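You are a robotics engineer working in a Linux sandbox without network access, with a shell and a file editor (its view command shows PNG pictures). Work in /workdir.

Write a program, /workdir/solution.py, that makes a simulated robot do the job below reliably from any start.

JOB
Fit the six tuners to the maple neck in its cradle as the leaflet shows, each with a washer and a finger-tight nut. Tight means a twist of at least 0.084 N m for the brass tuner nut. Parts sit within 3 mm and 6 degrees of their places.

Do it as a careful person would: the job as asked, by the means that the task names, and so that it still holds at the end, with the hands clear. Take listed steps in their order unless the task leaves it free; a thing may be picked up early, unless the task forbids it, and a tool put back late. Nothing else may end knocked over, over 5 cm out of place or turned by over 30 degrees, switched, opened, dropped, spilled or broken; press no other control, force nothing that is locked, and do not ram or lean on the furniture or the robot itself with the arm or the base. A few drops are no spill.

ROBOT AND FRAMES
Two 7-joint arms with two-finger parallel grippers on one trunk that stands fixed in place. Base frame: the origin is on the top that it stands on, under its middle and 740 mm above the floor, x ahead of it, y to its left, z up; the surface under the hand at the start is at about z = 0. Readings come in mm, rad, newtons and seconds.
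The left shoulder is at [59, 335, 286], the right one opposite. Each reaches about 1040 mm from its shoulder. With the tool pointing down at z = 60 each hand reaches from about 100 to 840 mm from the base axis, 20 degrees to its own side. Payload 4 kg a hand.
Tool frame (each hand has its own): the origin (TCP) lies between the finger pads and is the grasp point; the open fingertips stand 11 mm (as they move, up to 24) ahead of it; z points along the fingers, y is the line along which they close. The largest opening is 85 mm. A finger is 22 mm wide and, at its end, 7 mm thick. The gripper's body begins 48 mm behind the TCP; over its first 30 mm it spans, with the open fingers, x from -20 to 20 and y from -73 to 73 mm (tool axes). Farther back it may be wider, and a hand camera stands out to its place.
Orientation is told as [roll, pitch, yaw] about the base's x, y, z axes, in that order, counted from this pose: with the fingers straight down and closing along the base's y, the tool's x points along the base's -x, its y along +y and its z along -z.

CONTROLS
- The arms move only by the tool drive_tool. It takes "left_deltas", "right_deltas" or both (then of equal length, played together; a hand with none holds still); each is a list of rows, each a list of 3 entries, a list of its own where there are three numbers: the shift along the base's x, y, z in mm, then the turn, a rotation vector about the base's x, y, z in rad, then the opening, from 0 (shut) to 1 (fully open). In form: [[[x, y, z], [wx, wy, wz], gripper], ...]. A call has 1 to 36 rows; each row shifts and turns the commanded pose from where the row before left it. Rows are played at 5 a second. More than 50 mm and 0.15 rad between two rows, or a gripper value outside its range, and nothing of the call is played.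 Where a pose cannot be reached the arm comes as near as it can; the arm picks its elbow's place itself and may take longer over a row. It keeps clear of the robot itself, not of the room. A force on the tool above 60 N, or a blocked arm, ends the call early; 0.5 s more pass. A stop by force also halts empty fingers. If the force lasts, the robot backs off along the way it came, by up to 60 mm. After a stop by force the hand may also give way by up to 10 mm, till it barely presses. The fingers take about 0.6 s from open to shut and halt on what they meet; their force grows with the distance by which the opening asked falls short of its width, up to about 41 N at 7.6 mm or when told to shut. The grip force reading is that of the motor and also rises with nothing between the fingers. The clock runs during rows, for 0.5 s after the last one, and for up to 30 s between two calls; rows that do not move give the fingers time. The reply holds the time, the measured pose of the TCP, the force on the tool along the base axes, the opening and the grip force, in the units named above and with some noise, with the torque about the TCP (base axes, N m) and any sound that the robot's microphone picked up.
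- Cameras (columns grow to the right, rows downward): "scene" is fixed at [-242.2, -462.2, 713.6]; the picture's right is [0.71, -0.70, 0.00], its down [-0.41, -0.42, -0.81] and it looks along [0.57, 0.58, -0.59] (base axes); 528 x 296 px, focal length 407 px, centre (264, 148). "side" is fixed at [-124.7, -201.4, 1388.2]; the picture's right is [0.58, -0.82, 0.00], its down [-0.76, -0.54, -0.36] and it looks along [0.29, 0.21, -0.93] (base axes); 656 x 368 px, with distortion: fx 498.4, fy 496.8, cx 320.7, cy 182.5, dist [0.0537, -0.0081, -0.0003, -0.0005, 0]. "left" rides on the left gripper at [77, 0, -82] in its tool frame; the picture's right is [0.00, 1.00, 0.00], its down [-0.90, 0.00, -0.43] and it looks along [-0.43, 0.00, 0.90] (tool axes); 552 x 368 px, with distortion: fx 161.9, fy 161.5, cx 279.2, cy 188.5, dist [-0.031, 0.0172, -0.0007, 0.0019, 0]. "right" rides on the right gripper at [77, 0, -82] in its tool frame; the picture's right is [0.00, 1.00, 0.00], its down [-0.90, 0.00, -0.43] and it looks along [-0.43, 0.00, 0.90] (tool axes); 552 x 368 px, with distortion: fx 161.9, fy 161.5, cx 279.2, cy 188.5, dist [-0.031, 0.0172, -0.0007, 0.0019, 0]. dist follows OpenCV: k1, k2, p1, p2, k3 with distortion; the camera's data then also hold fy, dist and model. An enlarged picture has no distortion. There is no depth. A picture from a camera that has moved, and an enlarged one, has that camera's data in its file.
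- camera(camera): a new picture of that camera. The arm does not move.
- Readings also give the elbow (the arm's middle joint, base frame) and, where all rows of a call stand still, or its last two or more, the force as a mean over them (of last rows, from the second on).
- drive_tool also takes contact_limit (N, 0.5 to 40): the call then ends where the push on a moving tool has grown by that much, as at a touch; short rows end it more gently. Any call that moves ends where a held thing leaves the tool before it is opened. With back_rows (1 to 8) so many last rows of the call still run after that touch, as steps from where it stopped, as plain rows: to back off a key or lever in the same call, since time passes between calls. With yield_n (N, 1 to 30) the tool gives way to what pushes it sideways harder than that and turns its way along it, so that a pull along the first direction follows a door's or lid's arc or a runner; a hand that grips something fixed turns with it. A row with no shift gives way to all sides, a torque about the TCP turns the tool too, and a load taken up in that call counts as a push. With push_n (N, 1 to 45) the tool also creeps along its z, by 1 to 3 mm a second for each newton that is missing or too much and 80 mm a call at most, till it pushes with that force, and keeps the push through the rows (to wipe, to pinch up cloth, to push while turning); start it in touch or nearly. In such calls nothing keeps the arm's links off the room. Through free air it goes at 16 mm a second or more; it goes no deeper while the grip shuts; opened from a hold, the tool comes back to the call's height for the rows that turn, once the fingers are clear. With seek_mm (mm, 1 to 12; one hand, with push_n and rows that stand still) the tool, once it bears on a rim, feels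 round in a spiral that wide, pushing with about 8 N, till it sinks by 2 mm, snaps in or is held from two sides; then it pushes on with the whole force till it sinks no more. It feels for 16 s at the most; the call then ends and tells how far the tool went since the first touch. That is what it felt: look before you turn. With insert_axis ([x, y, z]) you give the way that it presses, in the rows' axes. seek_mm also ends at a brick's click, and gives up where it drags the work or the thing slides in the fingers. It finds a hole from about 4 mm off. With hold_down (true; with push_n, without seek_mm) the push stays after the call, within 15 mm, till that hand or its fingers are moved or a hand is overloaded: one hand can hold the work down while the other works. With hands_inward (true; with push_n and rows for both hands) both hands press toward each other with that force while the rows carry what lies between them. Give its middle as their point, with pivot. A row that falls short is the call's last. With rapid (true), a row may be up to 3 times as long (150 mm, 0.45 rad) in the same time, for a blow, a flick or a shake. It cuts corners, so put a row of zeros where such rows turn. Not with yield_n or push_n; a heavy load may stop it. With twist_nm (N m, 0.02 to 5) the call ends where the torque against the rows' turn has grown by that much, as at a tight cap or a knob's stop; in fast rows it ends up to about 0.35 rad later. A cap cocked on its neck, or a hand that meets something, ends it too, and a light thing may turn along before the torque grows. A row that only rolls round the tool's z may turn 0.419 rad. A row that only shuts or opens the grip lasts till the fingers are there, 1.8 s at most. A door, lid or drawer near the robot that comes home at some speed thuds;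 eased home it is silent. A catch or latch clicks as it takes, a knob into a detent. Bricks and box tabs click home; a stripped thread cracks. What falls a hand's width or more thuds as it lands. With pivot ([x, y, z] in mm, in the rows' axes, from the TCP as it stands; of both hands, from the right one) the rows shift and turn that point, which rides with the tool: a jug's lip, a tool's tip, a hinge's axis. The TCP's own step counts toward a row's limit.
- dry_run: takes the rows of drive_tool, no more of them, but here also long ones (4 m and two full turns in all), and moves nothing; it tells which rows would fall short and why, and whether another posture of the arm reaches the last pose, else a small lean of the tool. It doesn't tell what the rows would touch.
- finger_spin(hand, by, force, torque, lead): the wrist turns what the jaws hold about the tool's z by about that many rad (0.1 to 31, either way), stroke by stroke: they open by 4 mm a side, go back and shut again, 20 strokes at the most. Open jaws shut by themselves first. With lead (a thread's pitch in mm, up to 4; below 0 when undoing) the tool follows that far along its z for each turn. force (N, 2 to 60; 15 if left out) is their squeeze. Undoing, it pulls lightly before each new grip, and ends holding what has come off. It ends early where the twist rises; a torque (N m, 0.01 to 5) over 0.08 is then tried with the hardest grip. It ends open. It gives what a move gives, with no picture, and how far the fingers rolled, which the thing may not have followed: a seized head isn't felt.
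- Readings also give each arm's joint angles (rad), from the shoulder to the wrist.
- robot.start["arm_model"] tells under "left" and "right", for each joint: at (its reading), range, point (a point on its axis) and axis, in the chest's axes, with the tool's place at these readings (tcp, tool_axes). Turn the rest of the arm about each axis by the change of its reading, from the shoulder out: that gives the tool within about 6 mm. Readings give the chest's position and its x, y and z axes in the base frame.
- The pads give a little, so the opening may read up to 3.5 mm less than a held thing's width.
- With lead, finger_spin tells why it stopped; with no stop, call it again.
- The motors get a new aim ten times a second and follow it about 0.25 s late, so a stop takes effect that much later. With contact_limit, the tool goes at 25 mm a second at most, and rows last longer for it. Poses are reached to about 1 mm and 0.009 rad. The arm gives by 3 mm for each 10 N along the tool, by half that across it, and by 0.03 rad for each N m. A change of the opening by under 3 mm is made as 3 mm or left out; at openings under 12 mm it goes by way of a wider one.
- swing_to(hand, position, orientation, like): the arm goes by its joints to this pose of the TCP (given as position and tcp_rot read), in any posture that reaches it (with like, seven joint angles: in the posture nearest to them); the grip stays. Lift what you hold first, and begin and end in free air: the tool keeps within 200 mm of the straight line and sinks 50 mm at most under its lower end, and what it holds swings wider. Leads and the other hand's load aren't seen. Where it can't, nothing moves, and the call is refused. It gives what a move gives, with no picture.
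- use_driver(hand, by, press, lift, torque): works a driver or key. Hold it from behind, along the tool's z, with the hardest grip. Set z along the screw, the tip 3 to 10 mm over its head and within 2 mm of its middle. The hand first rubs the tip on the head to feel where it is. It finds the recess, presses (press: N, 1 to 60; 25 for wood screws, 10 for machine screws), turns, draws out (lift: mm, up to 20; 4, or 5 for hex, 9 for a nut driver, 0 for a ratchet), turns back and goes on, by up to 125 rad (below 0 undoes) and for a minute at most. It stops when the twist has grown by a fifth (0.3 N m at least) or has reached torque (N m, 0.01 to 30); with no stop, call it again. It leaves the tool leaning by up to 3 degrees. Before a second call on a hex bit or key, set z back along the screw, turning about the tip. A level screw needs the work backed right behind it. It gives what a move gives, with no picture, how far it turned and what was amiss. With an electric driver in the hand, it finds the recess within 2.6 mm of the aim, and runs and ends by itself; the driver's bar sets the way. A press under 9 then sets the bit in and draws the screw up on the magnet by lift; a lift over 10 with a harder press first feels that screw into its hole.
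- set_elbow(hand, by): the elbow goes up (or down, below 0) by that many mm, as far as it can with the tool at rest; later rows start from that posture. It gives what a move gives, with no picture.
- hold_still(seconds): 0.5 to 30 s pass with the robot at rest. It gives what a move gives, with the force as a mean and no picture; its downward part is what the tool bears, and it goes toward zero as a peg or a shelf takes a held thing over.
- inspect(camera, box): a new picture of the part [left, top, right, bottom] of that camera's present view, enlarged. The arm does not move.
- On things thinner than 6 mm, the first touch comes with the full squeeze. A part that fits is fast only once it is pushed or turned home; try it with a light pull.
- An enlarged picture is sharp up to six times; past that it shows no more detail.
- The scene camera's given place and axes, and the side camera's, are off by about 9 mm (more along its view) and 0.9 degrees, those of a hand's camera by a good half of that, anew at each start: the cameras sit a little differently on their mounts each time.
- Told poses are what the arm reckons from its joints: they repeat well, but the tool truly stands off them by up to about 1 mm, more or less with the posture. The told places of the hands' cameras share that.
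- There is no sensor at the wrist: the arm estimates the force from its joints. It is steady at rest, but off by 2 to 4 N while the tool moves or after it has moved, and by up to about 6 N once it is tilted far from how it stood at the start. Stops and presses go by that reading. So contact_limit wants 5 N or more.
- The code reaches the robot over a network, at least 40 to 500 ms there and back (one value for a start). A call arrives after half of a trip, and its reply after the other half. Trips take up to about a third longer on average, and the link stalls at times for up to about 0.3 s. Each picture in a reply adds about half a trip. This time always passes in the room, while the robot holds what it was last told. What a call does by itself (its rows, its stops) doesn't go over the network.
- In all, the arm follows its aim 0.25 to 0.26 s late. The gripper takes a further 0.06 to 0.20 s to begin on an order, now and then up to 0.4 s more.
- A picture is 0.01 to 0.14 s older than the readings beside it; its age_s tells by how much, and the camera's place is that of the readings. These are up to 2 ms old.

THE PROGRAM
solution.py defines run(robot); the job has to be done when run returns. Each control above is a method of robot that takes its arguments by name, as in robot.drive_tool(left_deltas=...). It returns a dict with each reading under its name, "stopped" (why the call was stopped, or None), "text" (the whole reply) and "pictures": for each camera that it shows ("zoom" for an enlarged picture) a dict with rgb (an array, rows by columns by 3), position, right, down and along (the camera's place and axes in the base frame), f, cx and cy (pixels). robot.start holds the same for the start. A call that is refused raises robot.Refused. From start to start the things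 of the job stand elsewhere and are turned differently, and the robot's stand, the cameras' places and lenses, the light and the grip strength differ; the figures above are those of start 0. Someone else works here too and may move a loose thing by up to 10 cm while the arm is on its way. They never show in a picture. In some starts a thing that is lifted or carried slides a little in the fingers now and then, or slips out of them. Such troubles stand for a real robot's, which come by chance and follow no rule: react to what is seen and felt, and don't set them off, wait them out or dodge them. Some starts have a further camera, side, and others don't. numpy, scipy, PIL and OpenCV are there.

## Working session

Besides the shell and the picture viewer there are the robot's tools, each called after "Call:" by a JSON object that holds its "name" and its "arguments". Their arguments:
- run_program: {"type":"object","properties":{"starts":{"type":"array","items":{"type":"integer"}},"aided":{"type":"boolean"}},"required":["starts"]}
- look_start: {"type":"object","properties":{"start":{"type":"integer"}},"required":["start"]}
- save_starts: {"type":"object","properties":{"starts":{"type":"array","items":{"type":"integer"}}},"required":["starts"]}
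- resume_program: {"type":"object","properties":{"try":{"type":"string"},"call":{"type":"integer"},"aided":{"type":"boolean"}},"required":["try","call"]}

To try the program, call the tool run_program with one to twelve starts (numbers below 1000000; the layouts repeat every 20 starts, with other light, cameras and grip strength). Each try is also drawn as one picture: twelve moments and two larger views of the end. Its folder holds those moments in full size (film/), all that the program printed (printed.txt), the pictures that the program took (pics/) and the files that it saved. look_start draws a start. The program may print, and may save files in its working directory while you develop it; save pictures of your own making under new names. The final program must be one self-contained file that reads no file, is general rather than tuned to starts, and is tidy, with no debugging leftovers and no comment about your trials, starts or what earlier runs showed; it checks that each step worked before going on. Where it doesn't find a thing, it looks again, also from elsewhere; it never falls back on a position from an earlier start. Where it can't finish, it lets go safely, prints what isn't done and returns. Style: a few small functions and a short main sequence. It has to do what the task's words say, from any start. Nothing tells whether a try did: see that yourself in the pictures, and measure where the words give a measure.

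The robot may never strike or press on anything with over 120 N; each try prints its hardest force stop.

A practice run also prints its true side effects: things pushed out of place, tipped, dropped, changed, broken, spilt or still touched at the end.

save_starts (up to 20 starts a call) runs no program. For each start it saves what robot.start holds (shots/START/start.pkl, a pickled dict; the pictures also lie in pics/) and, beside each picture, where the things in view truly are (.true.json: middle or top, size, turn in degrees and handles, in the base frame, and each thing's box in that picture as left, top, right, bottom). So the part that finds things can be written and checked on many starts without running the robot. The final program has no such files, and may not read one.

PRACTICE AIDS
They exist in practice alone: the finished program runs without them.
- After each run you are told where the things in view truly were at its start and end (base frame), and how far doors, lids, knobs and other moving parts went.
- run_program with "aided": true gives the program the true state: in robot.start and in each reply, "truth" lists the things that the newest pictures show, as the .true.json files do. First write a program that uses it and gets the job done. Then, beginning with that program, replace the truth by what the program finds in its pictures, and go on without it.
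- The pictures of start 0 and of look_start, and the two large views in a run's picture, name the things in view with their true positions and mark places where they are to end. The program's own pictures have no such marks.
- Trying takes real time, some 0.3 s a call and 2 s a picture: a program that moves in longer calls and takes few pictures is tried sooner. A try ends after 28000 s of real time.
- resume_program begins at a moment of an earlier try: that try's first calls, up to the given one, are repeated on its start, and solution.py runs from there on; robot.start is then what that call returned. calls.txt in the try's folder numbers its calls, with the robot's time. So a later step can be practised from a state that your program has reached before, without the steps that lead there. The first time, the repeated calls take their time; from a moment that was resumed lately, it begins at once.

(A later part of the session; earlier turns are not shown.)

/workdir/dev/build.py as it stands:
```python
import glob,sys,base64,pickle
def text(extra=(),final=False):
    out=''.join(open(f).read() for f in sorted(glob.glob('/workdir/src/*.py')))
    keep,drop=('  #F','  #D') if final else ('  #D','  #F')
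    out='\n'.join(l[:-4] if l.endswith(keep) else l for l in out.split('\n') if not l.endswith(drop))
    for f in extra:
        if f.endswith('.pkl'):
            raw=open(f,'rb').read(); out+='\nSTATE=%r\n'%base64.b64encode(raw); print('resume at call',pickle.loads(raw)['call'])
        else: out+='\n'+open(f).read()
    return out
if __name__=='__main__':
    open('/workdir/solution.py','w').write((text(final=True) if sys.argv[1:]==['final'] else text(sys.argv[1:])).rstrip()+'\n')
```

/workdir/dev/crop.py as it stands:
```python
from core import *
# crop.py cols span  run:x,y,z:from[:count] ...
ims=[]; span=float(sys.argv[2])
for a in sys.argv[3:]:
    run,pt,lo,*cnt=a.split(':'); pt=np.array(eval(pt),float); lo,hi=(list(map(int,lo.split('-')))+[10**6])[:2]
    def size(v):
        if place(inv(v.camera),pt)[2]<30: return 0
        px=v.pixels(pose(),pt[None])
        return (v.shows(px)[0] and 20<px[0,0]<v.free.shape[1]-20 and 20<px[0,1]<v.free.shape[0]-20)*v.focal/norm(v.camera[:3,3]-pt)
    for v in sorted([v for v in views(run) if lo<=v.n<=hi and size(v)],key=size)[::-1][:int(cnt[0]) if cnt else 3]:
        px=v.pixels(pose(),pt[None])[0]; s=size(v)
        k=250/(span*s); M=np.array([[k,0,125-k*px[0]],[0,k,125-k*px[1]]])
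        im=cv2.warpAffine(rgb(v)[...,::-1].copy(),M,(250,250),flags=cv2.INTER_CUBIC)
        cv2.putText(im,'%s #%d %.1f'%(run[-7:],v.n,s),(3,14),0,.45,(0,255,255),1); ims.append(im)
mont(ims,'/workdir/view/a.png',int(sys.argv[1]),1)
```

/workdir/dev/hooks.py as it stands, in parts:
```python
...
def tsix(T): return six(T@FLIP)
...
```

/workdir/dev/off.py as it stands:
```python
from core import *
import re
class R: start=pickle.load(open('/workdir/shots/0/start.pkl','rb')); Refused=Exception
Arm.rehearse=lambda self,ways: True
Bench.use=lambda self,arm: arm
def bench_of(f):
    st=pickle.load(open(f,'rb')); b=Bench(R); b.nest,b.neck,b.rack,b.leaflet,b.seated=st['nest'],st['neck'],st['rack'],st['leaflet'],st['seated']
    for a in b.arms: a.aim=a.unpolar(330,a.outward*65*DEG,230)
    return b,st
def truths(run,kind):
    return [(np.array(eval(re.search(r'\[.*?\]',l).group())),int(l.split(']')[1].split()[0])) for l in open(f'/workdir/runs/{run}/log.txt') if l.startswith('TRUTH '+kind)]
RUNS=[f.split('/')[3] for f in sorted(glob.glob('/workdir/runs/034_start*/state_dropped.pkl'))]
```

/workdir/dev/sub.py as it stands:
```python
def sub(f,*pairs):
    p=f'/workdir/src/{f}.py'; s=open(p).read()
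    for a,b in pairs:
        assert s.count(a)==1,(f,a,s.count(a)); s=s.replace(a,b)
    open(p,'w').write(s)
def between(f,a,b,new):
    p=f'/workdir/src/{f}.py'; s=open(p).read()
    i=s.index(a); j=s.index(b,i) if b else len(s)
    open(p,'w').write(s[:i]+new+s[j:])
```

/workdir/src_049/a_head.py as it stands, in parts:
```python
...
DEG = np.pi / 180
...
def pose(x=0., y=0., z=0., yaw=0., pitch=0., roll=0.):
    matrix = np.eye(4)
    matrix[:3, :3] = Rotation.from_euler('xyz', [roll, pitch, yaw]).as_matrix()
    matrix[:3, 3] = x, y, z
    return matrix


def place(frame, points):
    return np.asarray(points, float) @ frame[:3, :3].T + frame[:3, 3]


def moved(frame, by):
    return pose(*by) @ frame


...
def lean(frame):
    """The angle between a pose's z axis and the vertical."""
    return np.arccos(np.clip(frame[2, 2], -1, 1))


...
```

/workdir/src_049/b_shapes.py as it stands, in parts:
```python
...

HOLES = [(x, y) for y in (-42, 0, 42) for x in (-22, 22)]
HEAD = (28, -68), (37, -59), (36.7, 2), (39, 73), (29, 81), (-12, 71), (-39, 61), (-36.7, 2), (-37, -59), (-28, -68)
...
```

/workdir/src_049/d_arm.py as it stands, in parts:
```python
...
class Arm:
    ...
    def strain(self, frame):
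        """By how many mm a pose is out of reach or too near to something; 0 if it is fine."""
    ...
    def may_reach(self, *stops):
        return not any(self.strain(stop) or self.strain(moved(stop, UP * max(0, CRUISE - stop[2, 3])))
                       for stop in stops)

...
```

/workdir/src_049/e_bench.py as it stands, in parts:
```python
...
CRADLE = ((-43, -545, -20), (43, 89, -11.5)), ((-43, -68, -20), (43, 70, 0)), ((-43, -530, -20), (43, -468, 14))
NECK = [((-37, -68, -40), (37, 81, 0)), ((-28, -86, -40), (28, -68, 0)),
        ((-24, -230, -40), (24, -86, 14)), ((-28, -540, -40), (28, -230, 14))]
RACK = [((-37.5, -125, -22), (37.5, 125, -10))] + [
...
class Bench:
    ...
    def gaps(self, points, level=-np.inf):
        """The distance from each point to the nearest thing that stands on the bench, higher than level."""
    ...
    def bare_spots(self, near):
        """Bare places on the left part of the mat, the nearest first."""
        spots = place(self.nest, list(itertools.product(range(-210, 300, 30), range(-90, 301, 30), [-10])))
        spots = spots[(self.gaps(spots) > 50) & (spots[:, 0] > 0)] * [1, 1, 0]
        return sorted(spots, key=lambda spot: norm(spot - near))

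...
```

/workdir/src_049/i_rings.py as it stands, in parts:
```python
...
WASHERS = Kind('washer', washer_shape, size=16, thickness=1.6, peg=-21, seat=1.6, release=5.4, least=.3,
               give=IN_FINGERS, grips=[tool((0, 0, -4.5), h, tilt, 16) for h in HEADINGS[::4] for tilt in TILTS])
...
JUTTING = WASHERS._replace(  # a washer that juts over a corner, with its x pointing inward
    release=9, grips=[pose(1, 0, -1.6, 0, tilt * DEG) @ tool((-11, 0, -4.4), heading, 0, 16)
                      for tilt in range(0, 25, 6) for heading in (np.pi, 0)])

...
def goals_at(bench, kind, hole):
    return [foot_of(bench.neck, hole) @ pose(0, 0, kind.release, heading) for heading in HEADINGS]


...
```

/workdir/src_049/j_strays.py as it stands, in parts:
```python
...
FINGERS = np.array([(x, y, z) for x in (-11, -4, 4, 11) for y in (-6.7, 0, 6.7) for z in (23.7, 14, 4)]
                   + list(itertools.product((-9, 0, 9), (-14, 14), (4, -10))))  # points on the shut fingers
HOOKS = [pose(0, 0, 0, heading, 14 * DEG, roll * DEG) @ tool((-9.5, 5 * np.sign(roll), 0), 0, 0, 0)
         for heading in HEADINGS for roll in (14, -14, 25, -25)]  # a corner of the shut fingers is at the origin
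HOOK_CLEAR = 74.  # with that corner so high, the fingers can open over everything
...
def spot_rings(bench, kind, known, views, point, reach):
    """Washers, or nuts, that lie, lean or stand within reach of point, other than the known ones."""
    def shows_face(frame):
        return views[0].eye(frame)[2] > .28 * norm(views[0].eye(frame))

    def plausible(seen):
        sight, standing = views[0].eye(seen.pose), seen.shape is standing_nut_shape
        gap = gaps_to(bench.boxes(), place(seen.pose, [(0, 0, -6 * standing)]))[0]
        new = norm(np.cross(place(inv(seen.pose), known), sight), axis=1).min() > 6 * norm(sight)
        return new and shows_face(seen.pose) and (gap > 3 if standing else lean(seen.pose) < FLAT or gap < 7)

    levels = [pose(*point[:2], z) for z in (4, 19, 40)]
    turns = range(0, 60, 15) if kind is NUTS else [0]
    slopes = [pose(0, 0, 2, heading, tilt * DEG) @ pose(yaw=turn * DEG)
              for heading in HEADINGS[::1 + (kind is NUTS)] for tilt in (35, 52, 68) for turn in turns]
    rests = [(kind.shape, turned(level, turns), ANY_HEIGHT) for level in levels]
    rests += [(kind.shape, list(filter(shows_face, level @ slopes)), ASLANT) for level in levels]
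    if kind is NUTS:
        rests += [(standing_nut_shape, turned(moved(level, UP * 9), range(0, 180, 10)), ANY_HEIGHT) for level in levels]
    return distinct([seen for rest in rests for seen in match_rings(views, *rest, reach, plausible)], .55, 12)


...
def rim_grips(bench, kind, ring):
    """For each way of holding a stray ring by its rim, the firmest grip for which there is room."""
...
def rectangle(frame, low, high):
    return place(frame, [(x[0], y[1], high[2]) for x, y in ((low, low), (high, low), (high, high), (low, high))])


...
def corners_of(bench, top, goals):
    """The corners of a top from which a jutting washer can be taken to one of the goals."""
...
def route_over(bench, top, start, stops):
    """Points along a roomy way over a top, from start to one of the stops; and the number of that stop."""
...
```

```bash
cd /workdir/dev; cat > t52.py <<'EOF'
from off import *
def load(s,k=0):
    run=f'049_start{s}'; f=sorted(glob.glob(f'/workdir/runs/{run}/state_lost*.pkl'),key=lambda f:int(f.split('lost')[1][:-4]))[k]
    b,st=bench_of(f); b.table=None; return run,b,st
run,b,st=load(0)
top=rectangle(pose(-123,730,0,-45*DEG)@pose(yaw=45*DEG),(0,-3000,0),(800,0,0))
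for hole in HOLES:
    goals=goals_at(b,JUTTING,hole)
    print(hole,len(corners_of(b,top,goals)),[sum(b.left.may_reach(g@grip) for g in goals) for grip in JUTTING.grips])
c=pose(-123,730,0,-45*DEG)
print([b.left.may_reach(c@pose(6)@g) for g in JUTTING.grips])
run,b,st=load(16,-1)
ring=pose(189,488,10.5)
print(len(rim_grips(b,WASHERS,ring)))
kind=WASHERS
base = ring[2, 3] - kind.thickness * ring[2, 2] - kind.size / 2 * np.sin(lean(ring))
start = np.r_[ring[:2, 3], base]
route, _ = route_over(b, rectangle(pose(*start), (-600, -600, 0), (600, 600, 0)), start, b.bare_spots(start)[:6])
route=route[:7]; print(route, place(inv(b.neck),route[0]))
out=[]
for hook in HOOKS:
    points = route[:, None] + place(hook, FINGERS)
    room = b.gaps(points.reshape(-1, 3), route[0, 2] + 2).reshape(len(route), -1).min(1)
    out.append((room[:2].min(),tsix(hook)[3:],[round(a.strain(moved(hook,route[0])),1) for a in b.arms]))
for o in sorted(out,key=lambda o:-o[0])[:20]: print(o)
EOF
python3 t52.py 2>&1 | cut -c1-200
```

```text
(-22, -42) 0 [0, 0, 0, 0, 0, 0, 0, 0, 7, 4]
(22, -42) 1 [0, 0, 0, 0, 4, 2, 8, 5, 10, 6]
(-22, 0) 0 [0, 0, 0, 0, 0, 0, 0, 0, 5, 1]
(22, 0) 0 [0, 0, 0, 0, 0, 0, 7, 4, 10, 6]
(-22, 42) 0 [0, 0, 0, 0, 0, 0, 0, 0, 4, 0]
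(22, 42) 0 [0, 0, 0, 0, 0, 0, 7, 4, 9, 6]
[True, True, True, True, True, True, False, False, False, False]
0
[[189.  488.    8.9]
 [192.2 488.    8.9]
 [196.2 488.    8.9]
 [200.2 488.    8.9]
 [204.2 492.    8.9]
 [208.2 496.    8.9]
 [212.2 500.    8.9]] [  31.64 -109.7   -31.55]
(np.float64(0.0), array([-0., 14., 14.]), [np.float64(35.1), np.float64(51.0)])
(np.float64(0.0), array([  0.,  14., -14.]), [0, np.float64(196.7)])
(np.float64(0.0), array([-0., 14., 25.]), [np.float64(80.3), np.float64(8.9)])
(np.float64(0.0), array([  0.,  14., -25.]), [np.float64(6.9), np.float64(261.2)])
(np.float64(0.0), array([15., 14., 14.]), [np.float64(17.6), np.float64(73.8)])
(np.float64(0.0), array([ 15.,  14., -14.]), [0, np.float64(207.3)])
(np.float64(0.0), array([15., 14., 25.]), [np.float64(39.4), np.float64(18.9)])
(np.float64(0.0), array([ 15.,  14., -25.]), [np.float64(9.8), np.float64(269.2)])
(np.float64(0.0), array([30., 14., 14.]), [np.float64(24.9), np.float64(100.2)])
(np.float64(0.0), array([ 30.,  14., -14.]), [np.float64(0.8), np.float64(212.6)])
(np.float64(0.0), array([30., 14., 25.]), [np.float64(1.6), np.float64(54.9)])
(np.float64(0.0), array([ 30.,  14., -25.]), [np.float64(3.5), np.float64(259.4)])
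(np.float64(0.0), array([45., 14., 14.]), [np.float64(6.2), np.float64(126.9)])
(np.float64(0.0), array([ 45.,  14., -14.]), [np.float64(4.0), np.float64(214.2)])
(np.float64(0.0), array([45., 14., 25.]), [0, np.float64(94.0)])
(np.float64(0.0), array([ 45.,  14., -25.]), [np.float64(5.4), np.float64(249.1)])
(np.float64(0.0), array([60., 14., 14.]), [0, np.float64(152.5)])
(np.float64(0.0), array([ 60.,  14., -14.]), [np.float64(16.6), np.float64(208.7)])
(np.float64(0.0), array([60., 14., 25.]), [0, np.float64(140.2)])
(np.float64(0.0), array([ 60.,  14., -25.]), [np.float64(13.5), np.float64(237.0)])
```

```bash
cd /workdir; cat dev/slips.py | head -40; python3 dev/slips.py 2>&1 | tail -40 | cut -c1-170
```

```text
import re,glob,sys
import numpy as np
for pat in sys.argv[1:]:
  for f in sorted(glob.glob(f'/workdir/runs/{pat}_start*/log.txt'),key=lambda f:int(re.search(r'start(\d+)',f).group(1))):
    cur='';cnt={};ev=[];first=False
    for l in open(f):
        w=l.split()[0] if l.strip() else ''
        if w in('tuner','neck','washer','nut','restand','fetch') and not l.startswith(' '): cur=w;cnt[w]=cnt.get(w,0)+1;first=True
        if 'in hand' in l:
            m=re.search(r'in hand ([\d.]+) \[(.*?)\]',l); v=np.array(m.group(2).split(),float)
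            if first or cur=='neck':
                if abs(v[2])>2.2 or abs(v[:2]).max()>3 or (len(v)>3 and abs(v[3:]).max()>4.5) or float(m.group(1))<.35: ev.append(f'{cur}{cnt[cur]} slid {m.group(1)} {v.round().astype(int).tolist()}'.replace(', ',','))
            first=False
        if 'slipped out' in l: ev.append(f'{cur}{cnt.get(cur)} OUT')
    print(f.split('/')[3],''.join(f'{k[0]}{v}' for k,v in cnt.items()),'; '.join(ev))
```

```bash
cd /workdir; python3 dev/slips.py 028 034 039 043 044 045 047 048 049 2>&1 | cut -c1-170 | awk 'NF>2' ; echo; python3 dev/slips.py 028 039 047 048 049 2>&1 | awk '{print $2}' | tr '\n' ' '
```

```text
028_start3 t2 tuner2 OUT
028_start6 t6n1w4 neck1 slid 0.80 [1,-1,-5,0,0,-1]; washer2 OUT
028_start7 t8n1w6n6 tuner1 slid 0.51 [0,1,-3,1,1,1]; tuner4 OUT; tuner7 OUT
028_start9 t8n1 tuner3 OUT; tuner6 slid 0.35 [-1,-4,0,-4,0,0]
034_start3 t7r1n1 tuner5 OUT
034_start9 t7n1 tuner4 slid 0.63 [0,-1,0,5,0,0]
034_start12 t8n1 tuner7 OUT
034_start13 t7n1 tuner4 OUT
034_start18 t6n1 tuner1 slid 0.62 [0,0,0,-5,0,0]
039_start10 t7n1w6n6 tuner1 slid 0.61 [-1,1,3,-1,4,1]
039_start12 t6n1 neck1 slid 0.81 [-1,-1,-6,0,0,0]; neck1 slid 0.84 [-1,-1,-4,0,0,0]; neck1 slid 0.84 [-1,-1,-4,0,0,1]
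043_start9 t6r1 tuner2 OUT; tuner3 slid 0.62 [0,0,1,-1,-1,8]; tuner6 OUT
043_start12 t7n1 tuner6 OUT; neck1 slid 0.22 [-2,-9,0,0,0,0]
043_start16 t6n2w1 neck1 OUT
044_start0 t1 tuner1 OUT
044_start10 t7r11 restand1 OUT
045_start0 t7 tuner1 OUT
045_start2 t9n3 neck2 OUT
045_start5 t10n3 tuner3 slid 0.65 [0,1,3,-1,4,1]
045_start17 t9n1 tuner7 OUT
047_start0 t6n1w1 tuner3 slid 0.41 [5,-4,-5,-5,0,-13]
047_start6 t7n1w1 neck1 slid 0.82 [0,-1,-12,0,0,-1]
047_start8 t7n1w1 neck1 slid 0.89 [0,0,-2,0,0,-1]
047_start13 t7n1w1 tuner2 OUT
048_start0 t9n1w11n2 tuner2 slid 0.57 [2,3,-2,-1,-3,12]; tuner5 OUT; tuner6 OUT; tuner6 OUT; tuner6 OUT; neck1 slid 0.87 [0,-1,-3,0,0,0]
048_start6 t7n1w10n2 tuner1 OUT
048_start10 t7n1w10n2 tuner2 slid 0.61 [1,4,2,-5,-3,19]
048_start13 t7n1w8 tuner5 OUT
048_start16 t6n1w16n4 neck1 slid 0.85 [1,-2,-8,0,0,-1]
049_start0 t7n1w7 tuner3 slid 0.61 [0,0,0,5,0,0]; tuner4 slid 0.63 [-1,-1,1,-5,6,-7]; tuner5 OUT
049_start4 t6n1w8n8 nut3 slid 0.81 [0,1,0,-11,0,-2]
049_start10 t7n1w7 tuner2 slid 0.58 [1,4,2,-4,-3,18]
049_start13 t8n1w7 tuner2 OUT; tuner7 OUT
049_start16 t8n1w7 tuner1 slid 0.72 [-2,1,0,-1,5,0]; tuner6 OUT; tuner6 OUT; tuner7 OUT

t2 t7n1w6n6 t7n1w6n6 t2 t6n1w6n6 t6n1w6n6 t6n1w4 t8n1w6n6  t8n1 t1 t6n1w6n6 t6n1w6n6 t6n1w6n6 t7n1w6n6 t7n1w6n6 t6n1 t6n1w6n6 t6n1w6n6 t6n1w1 t7n1w1 t6n1w1 t7n1w1 t7n1w1 t6n1w1 t7n1w1 t6n1w1 t9n1w11n2 t6n1w8 t6n1w10n5 t7n1w10n2 t6n1w6 t7n1w10n2 t7n1w8 t6n1w16n4 t7n1w7 t6n1w7 t6n1w8n8 t7n1w6 t7n1w6 t7n1w7 t8n1w7 t8n1w7 
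```

```bash
cd /workdir/dev; cat > t53.py <<'EOF'
import pickle,sys
for run in sys.argv[1:]:
    calls=pickle.load(open(f'/workdir/runs/{run}/calls.pkl','rb'))
    last={}
    for i,(n,k,r) in enumerate(calls):
        for d in r.get('truth',[]):
            if 'washer' in d['name'] and d['tilt'] not in(0,180) and 3<d['tilt']<177: last[(tuple(int(c)//5 for c in d['centre']))]=(i,d['centre'],d['tilt'])
    print(run,list(last.values())[-5:])
EOF
python3 t53.py 049_start6 049_start13 | cut -c1-400; python3 crop.py 3 120 049_start6:371,262,7:330 049_start13:100,577,7:1100 049_start6:228,353,46:330 049_start10:174,504,55:650 049_start16:189,489,9:600 049_start1:153,522,1:520 2>&1 | tail -3
```

```text
049_start6 [(306, [342.0, 129.0, 20.0], 89), (307, [228.0, 352.0, 91.0], 89), (309, [227.0, 351.0, 74.0], 89), (310, [227.0, 351.0, 64.0], 89), (675, [228.0, 353.0, 46.0], 90)]
049_start13 [(1066, [134.0, 639.0, 92.0], 5), (1067, [134.0, 639.0, 76.0], 5), (1076, [138.0, 639.0, 76.0], 4), (1073, [138.0, 639.0, 66.0], 4), (1074, [138.0, 640.0, 59.0], 4)]
```

View /workdir/view/a.png

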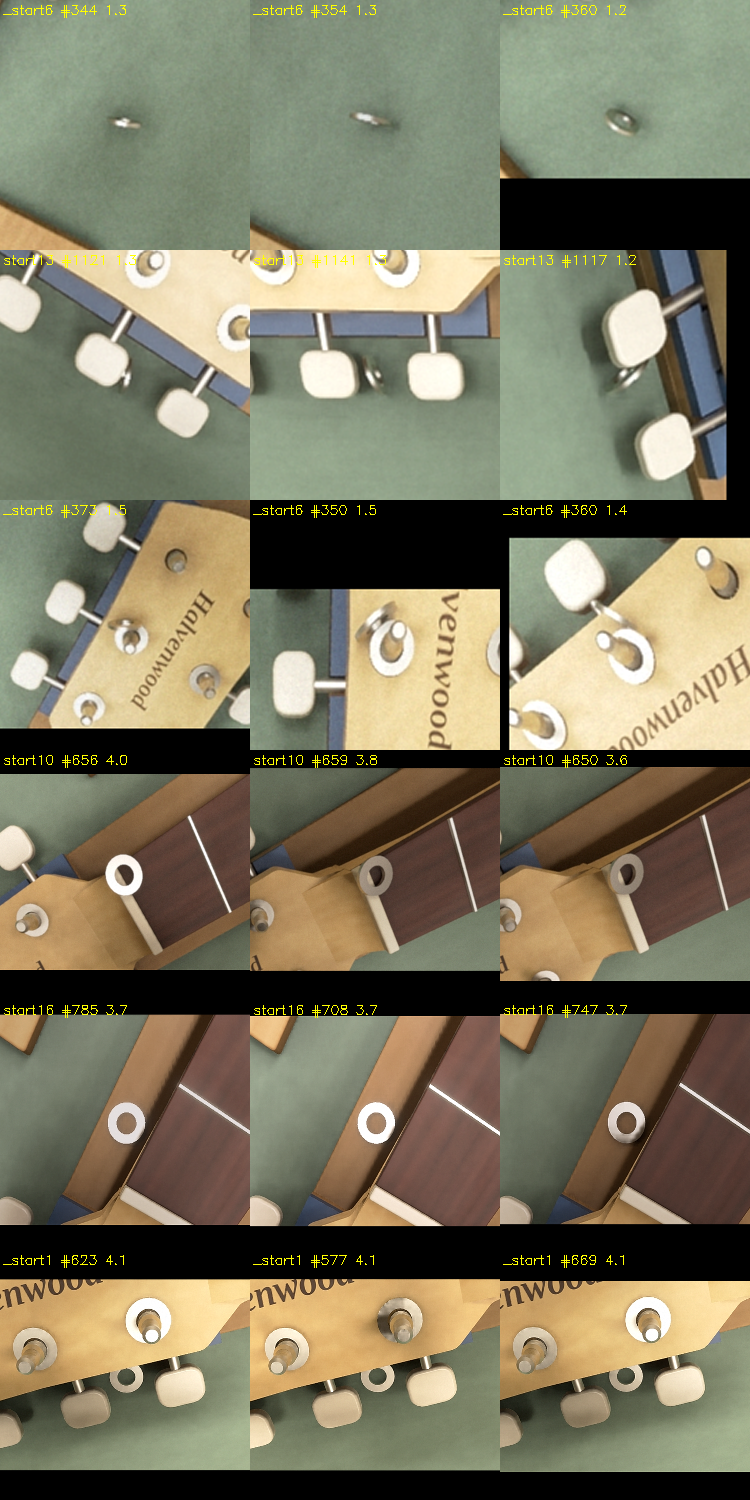

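```bash
cd /workdir/dev; cat > p60.py <<'EOF'
from sub import *
sub('b_shapes',("HOLES = [(x, y) for y in (-42, 0, 42) for x in (-22, 22)]","HOLES = [(x, y) for x in (-22, 22) for y in (42, 0, -42)]  # the easiest to reach comes last"))
sub('e_bench',("""NECK = [((-37, -68, -40), (37, 81, 0)), ((-28, -86, -40), (28, -68, 0)),
        ((-24, -230, -40), (24, -86, 14)), ((-28, -540, -40), (28, -230, 14))]""",
"""NECK = [((-37, -68, -40), (37, 81, 0)), ((-28, -86, -40), (28, -68, 0)),
        ((-23, -230, -14), (23, -86, 14)), ((-28, -540, -14), (28, -230, 14))]"""))
sub('j_strays',("for z in (4, 19, 40)]","for z in (4, 19, 40, 55)]"))
sub('i_rings',("for tilt in range(0, 25, 6) for heading in (np.pi, 0)","for tilt in range(0, 25, 3) for heading in (np.pi, 0)"))
EOF
python3 p60.py; python3 t52.py 2>&1 | cut -c1-150 | head -24; grep -n "HOLES" ../src/*.py | cut -c1-150
```

```text
(-22, 42) 0 [0, 0, 0, 0, 0, 0, 0, 0, 0, 0, 0, 0, 0, 0, 0, 0, 4, 0]
(-22, 0) 0 [0, 0, 0, 0, 0, 0, 0, 0, 0, 0, 0, 0, 0, 0, 0, 0, 5, 1]
(-22, -42) 0 [0, 0, 0, 0, 0, 0, 0, 0, 0, 0, 0, 0, 0, 0, 5, 2, 7, 4]
(22, 42) 1 [0, 0, 0, 0, 0, 0, 0, 0, 0, 0, 4, 1, 7, 4, 8, 5, 9, 6]
(22, 0) 1 [0, 0, 0, 0, 0, 0, 0, 0, 0, 0, 5, 2, 7, 4, 8, 5, 10, 6]
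(22, -42) 1 [0, 0, 0, 0, 0, 0, 0, 0, 4, 2, 7, 5, 8, 5, 10, 6, 10, 6]
[True, True, True, True, True, True, True, True, True, True, True, True, False, False, False, False, False, False]
0
[[189.  488.    8.9]
 [192.2 488.    8.9]
 [196.2 488.    8.9]
 [204.2 492.    8.9]
 [208.2 496.    8.9]
 [212.2 500.    8.9]
 [216.2 504.    8.9]] [  31.64 -109.7   -31.55]
(np.float64(0.12277733143186609), array([180.,  14.,  14.]), [np.float64(7.1), np.float64(177.0)])
(np.float64(0.07054173011512788), array([180.,  14., -14.]), [np.float64(319.7), np.float64(31.9)])
(np.float64(0.0), array([-0., 14., 14.]), [np.float64(34.5), np.float64(50.3)])
(np.float64(0.0), array([  0.,  14., -14.]), [0, np.float64(196.7)])
(np.float64(0.0), array([-0., 14., 25.]), [np.float64(79.5), np.float64(8.1)])
(np.float64(0.0), array([  0.,  14., -25.]), [np.float64(6.9), np.float64(261.2)])
(np.float64(0.0), array([15., 14., 14.]), [np.float64(17.6), np.float64(73.8)])
(np.float64(0.0), array([ 15.,  14., -14.]), [0, np.float64(207.3)])
(np.float64(0.0), array([15., 14., 25.]), [np.float64(39.4), np.float64(18.9)])
../src/b_shapes.py:135:HOLES = [(x, y) for x in (-22, 22) for y in (42, 0, -42)]  # the easiest to reach comes last
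../src/b_shapes.py:145:    return np.concatenate([outline_shape(eye)] + [ring(x, y, 0, 5.1, 12) for x, y in HOLES])
../src/b_shapes.py:150:    feet = [np.array([x, y, -25.]) for x, y in HOLES]
../src/i_rings.py:153:    bare, near = list(HOLES), bench.neck[:3, 3]
../src/j_strays.py:56:    known = [ring[:3, 3] for ring in rings] + [place(bench.neck, (*hole, kind.seat)) for hole in HOLES]
../src/j_strays.py:66:    others = [(foot_of(bench.neck, hole), (-7.5, -7.5, 0), (7.5, 7.5, kind.release)) for hole in HOLES if kind is NUTS]
../src/k_tighten.py:110:    for hole in HOLES:
```

```bash
cd /workdir/dev; cat >> t52.py <<'EOF'
print()
for hook in HOOKS:
    if abs(abs(tsix(hook)[3])-90)<1:
        pts=route[0]+place(hook,FINGERS); g=b.gaps(pts,10.9); print(tsix(hook)[3:],g.min(),place(inv(b.neck),pts[g.argmin()]),FINGERS[g.argmin()],[round(a.strain(moved(hook,route[0])),1) for a in b.arms])
EOF
python3 t52.py 2>&1 | cut -c1-170 | tail -8
```

```text
[90. 14. 14.] 0.0 [  17.97 -104.47   -8.4 ] [-9. 14.  4.] [0, np.float64(195.3)]
[ 90.  14. -14.] 0.0 [  14.73 -102.83   -1.79] [ -9.  14. -10.] [np.float64(24.5), np.float64(196.8)]
[90. 14. 25.] 0.0 [  22.75 -103.94   -6.29] [-9. 14.  4.] [0, np.float64(201.9)]
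[ 90.  14. -25.] 0.0 [  21.76 -110.91  -13.57] [-4.   6.7  4. ] [np.float64(66.0), np.float64(203.3)]
[-90.  14.  14.] 0.0 [  14.77 -116.65   -1.79] [ -9. -14. -10.] [np.float64(312.3), np.float64(38.2)]
[-90.  14. -14.] 0.0 [  17.99 -114.99   -8.4 ] [ -9. -14.   4.] [np.float64(25.2), np.float64(57.3)]
[-90.  14.  25.] 0.0 [  21.76 -108.54  -13.57] [-4.  -6.7  4. ] [np.float64(330.1), np.float64(50.3)]
[-90.  14. -25.] 0.0 [  22.78 -115.5    -6.29] [ -9. -14.   4.] [0, np.float64(79.3)]
```

```bash
cd /workdir/dev; cat > p61.py <<'EOF'
from sub import *
sub('e_bench',("((-23, -230, -14), (23, -86, 14))","((-22, -230, -12), (22, -86, 14))"))
sub('j_strays',("for roll in (14, -14, 25, -25)]","for roll in (14, -14, 27, -27)]"))
EOF
python3 p61.py; python3 t52.py 2>&1 | cut -c1-170 | tail -8; cd ..; python3 dev/build.py dev/hooks.py; cat dev/brief.sh; cat dev/stops.py | head -30
```

```text
[90. 14. 14.] 0.0 [  17.97 -104.47   -8.4 ] [-9. 14.  4.] [0, np.float64(195.3)]
[ 90.  14. -14.] 0.0 [  14.73 -102.83   -1.79] [ -9.  14. -10.] [np.float64(24.5), np.float64(196.8)]
[90. 14. 27.] 1.6555179275391971 [  23.66 -103.86   -6.  ] [-9. 14.  4.] [0, np.float64(203.8)]
[ 90.  14. -27.] 0.0 [  21.19 -118.76  -11.98] [4.  6.7 4. ] [np.float64(64.0), np.float64(202.8)]
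[-90.  14.  14.] 0.0 [  14.77 -116.65   -1.79] [ -9. -14. -10.] [np.float64(312.3), np.float64(38.2)]
[-90.  14. -14.] 0.0 [  17.99 -114.99   -8.4 ] [ -9. -14.   4.] [np.float64(25.2), np.float64(57.3)]
[-90.  14.  27.] 0.0 [  21.15 -100.69  -11.98] [ 4.  -6.7  4. ] [np.float64(322.1), np.float64(52.2)]
[-90.  14. -27.] 1.6408881840661245 [ 23.64 -98.11  -1.65] [  9. -14.   4.] [0, np.float64(83.9)]
grep -v '^#\|^    \[\|   neck 0\|on post 0\.[012]\|^saved\|stroke' runs/$1/log.txt | sed 's/  */ /g; s/\(\.[0-9][0-9]\)[0-9]*/\1/g; s/ 0\. 0\. 0\. \]/]/g; s/^UNWIND.*/ UNW/' | awk '/^ /{printf "%s |", $0; next} {print ""; printf "%s", $0}' | cut -c1-${2:-900}
import pickle,sys,glob,re
for pat in sys.argv[1:]:
  for d in sorted(glob.glob(f'/workdir/runs/{pat}*')):
    try: C=pickle.load(open(d+'/calls.pkl','rb'))
    except Exception: continue
    last=0
    for i,(n,k,r) in enumerate(C):
        m=re.search(r'stops so far: (\d+), the hardest at (\d+)',r['text'])
        if m and int(m.group(1))>last:
            last=int(m.group(1)); h='left' if 'left_deltas' in k else 'right'
            print(d.split('/')[-1],i+1,n,{a:(len(b) if 'deltas' in a else b) for a,b in k.items()},m.group(2),r[h+'_position'],r[h+'_tcp_rot'],r[h+'_force'],(r['stopped'] or '')[:150])
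```

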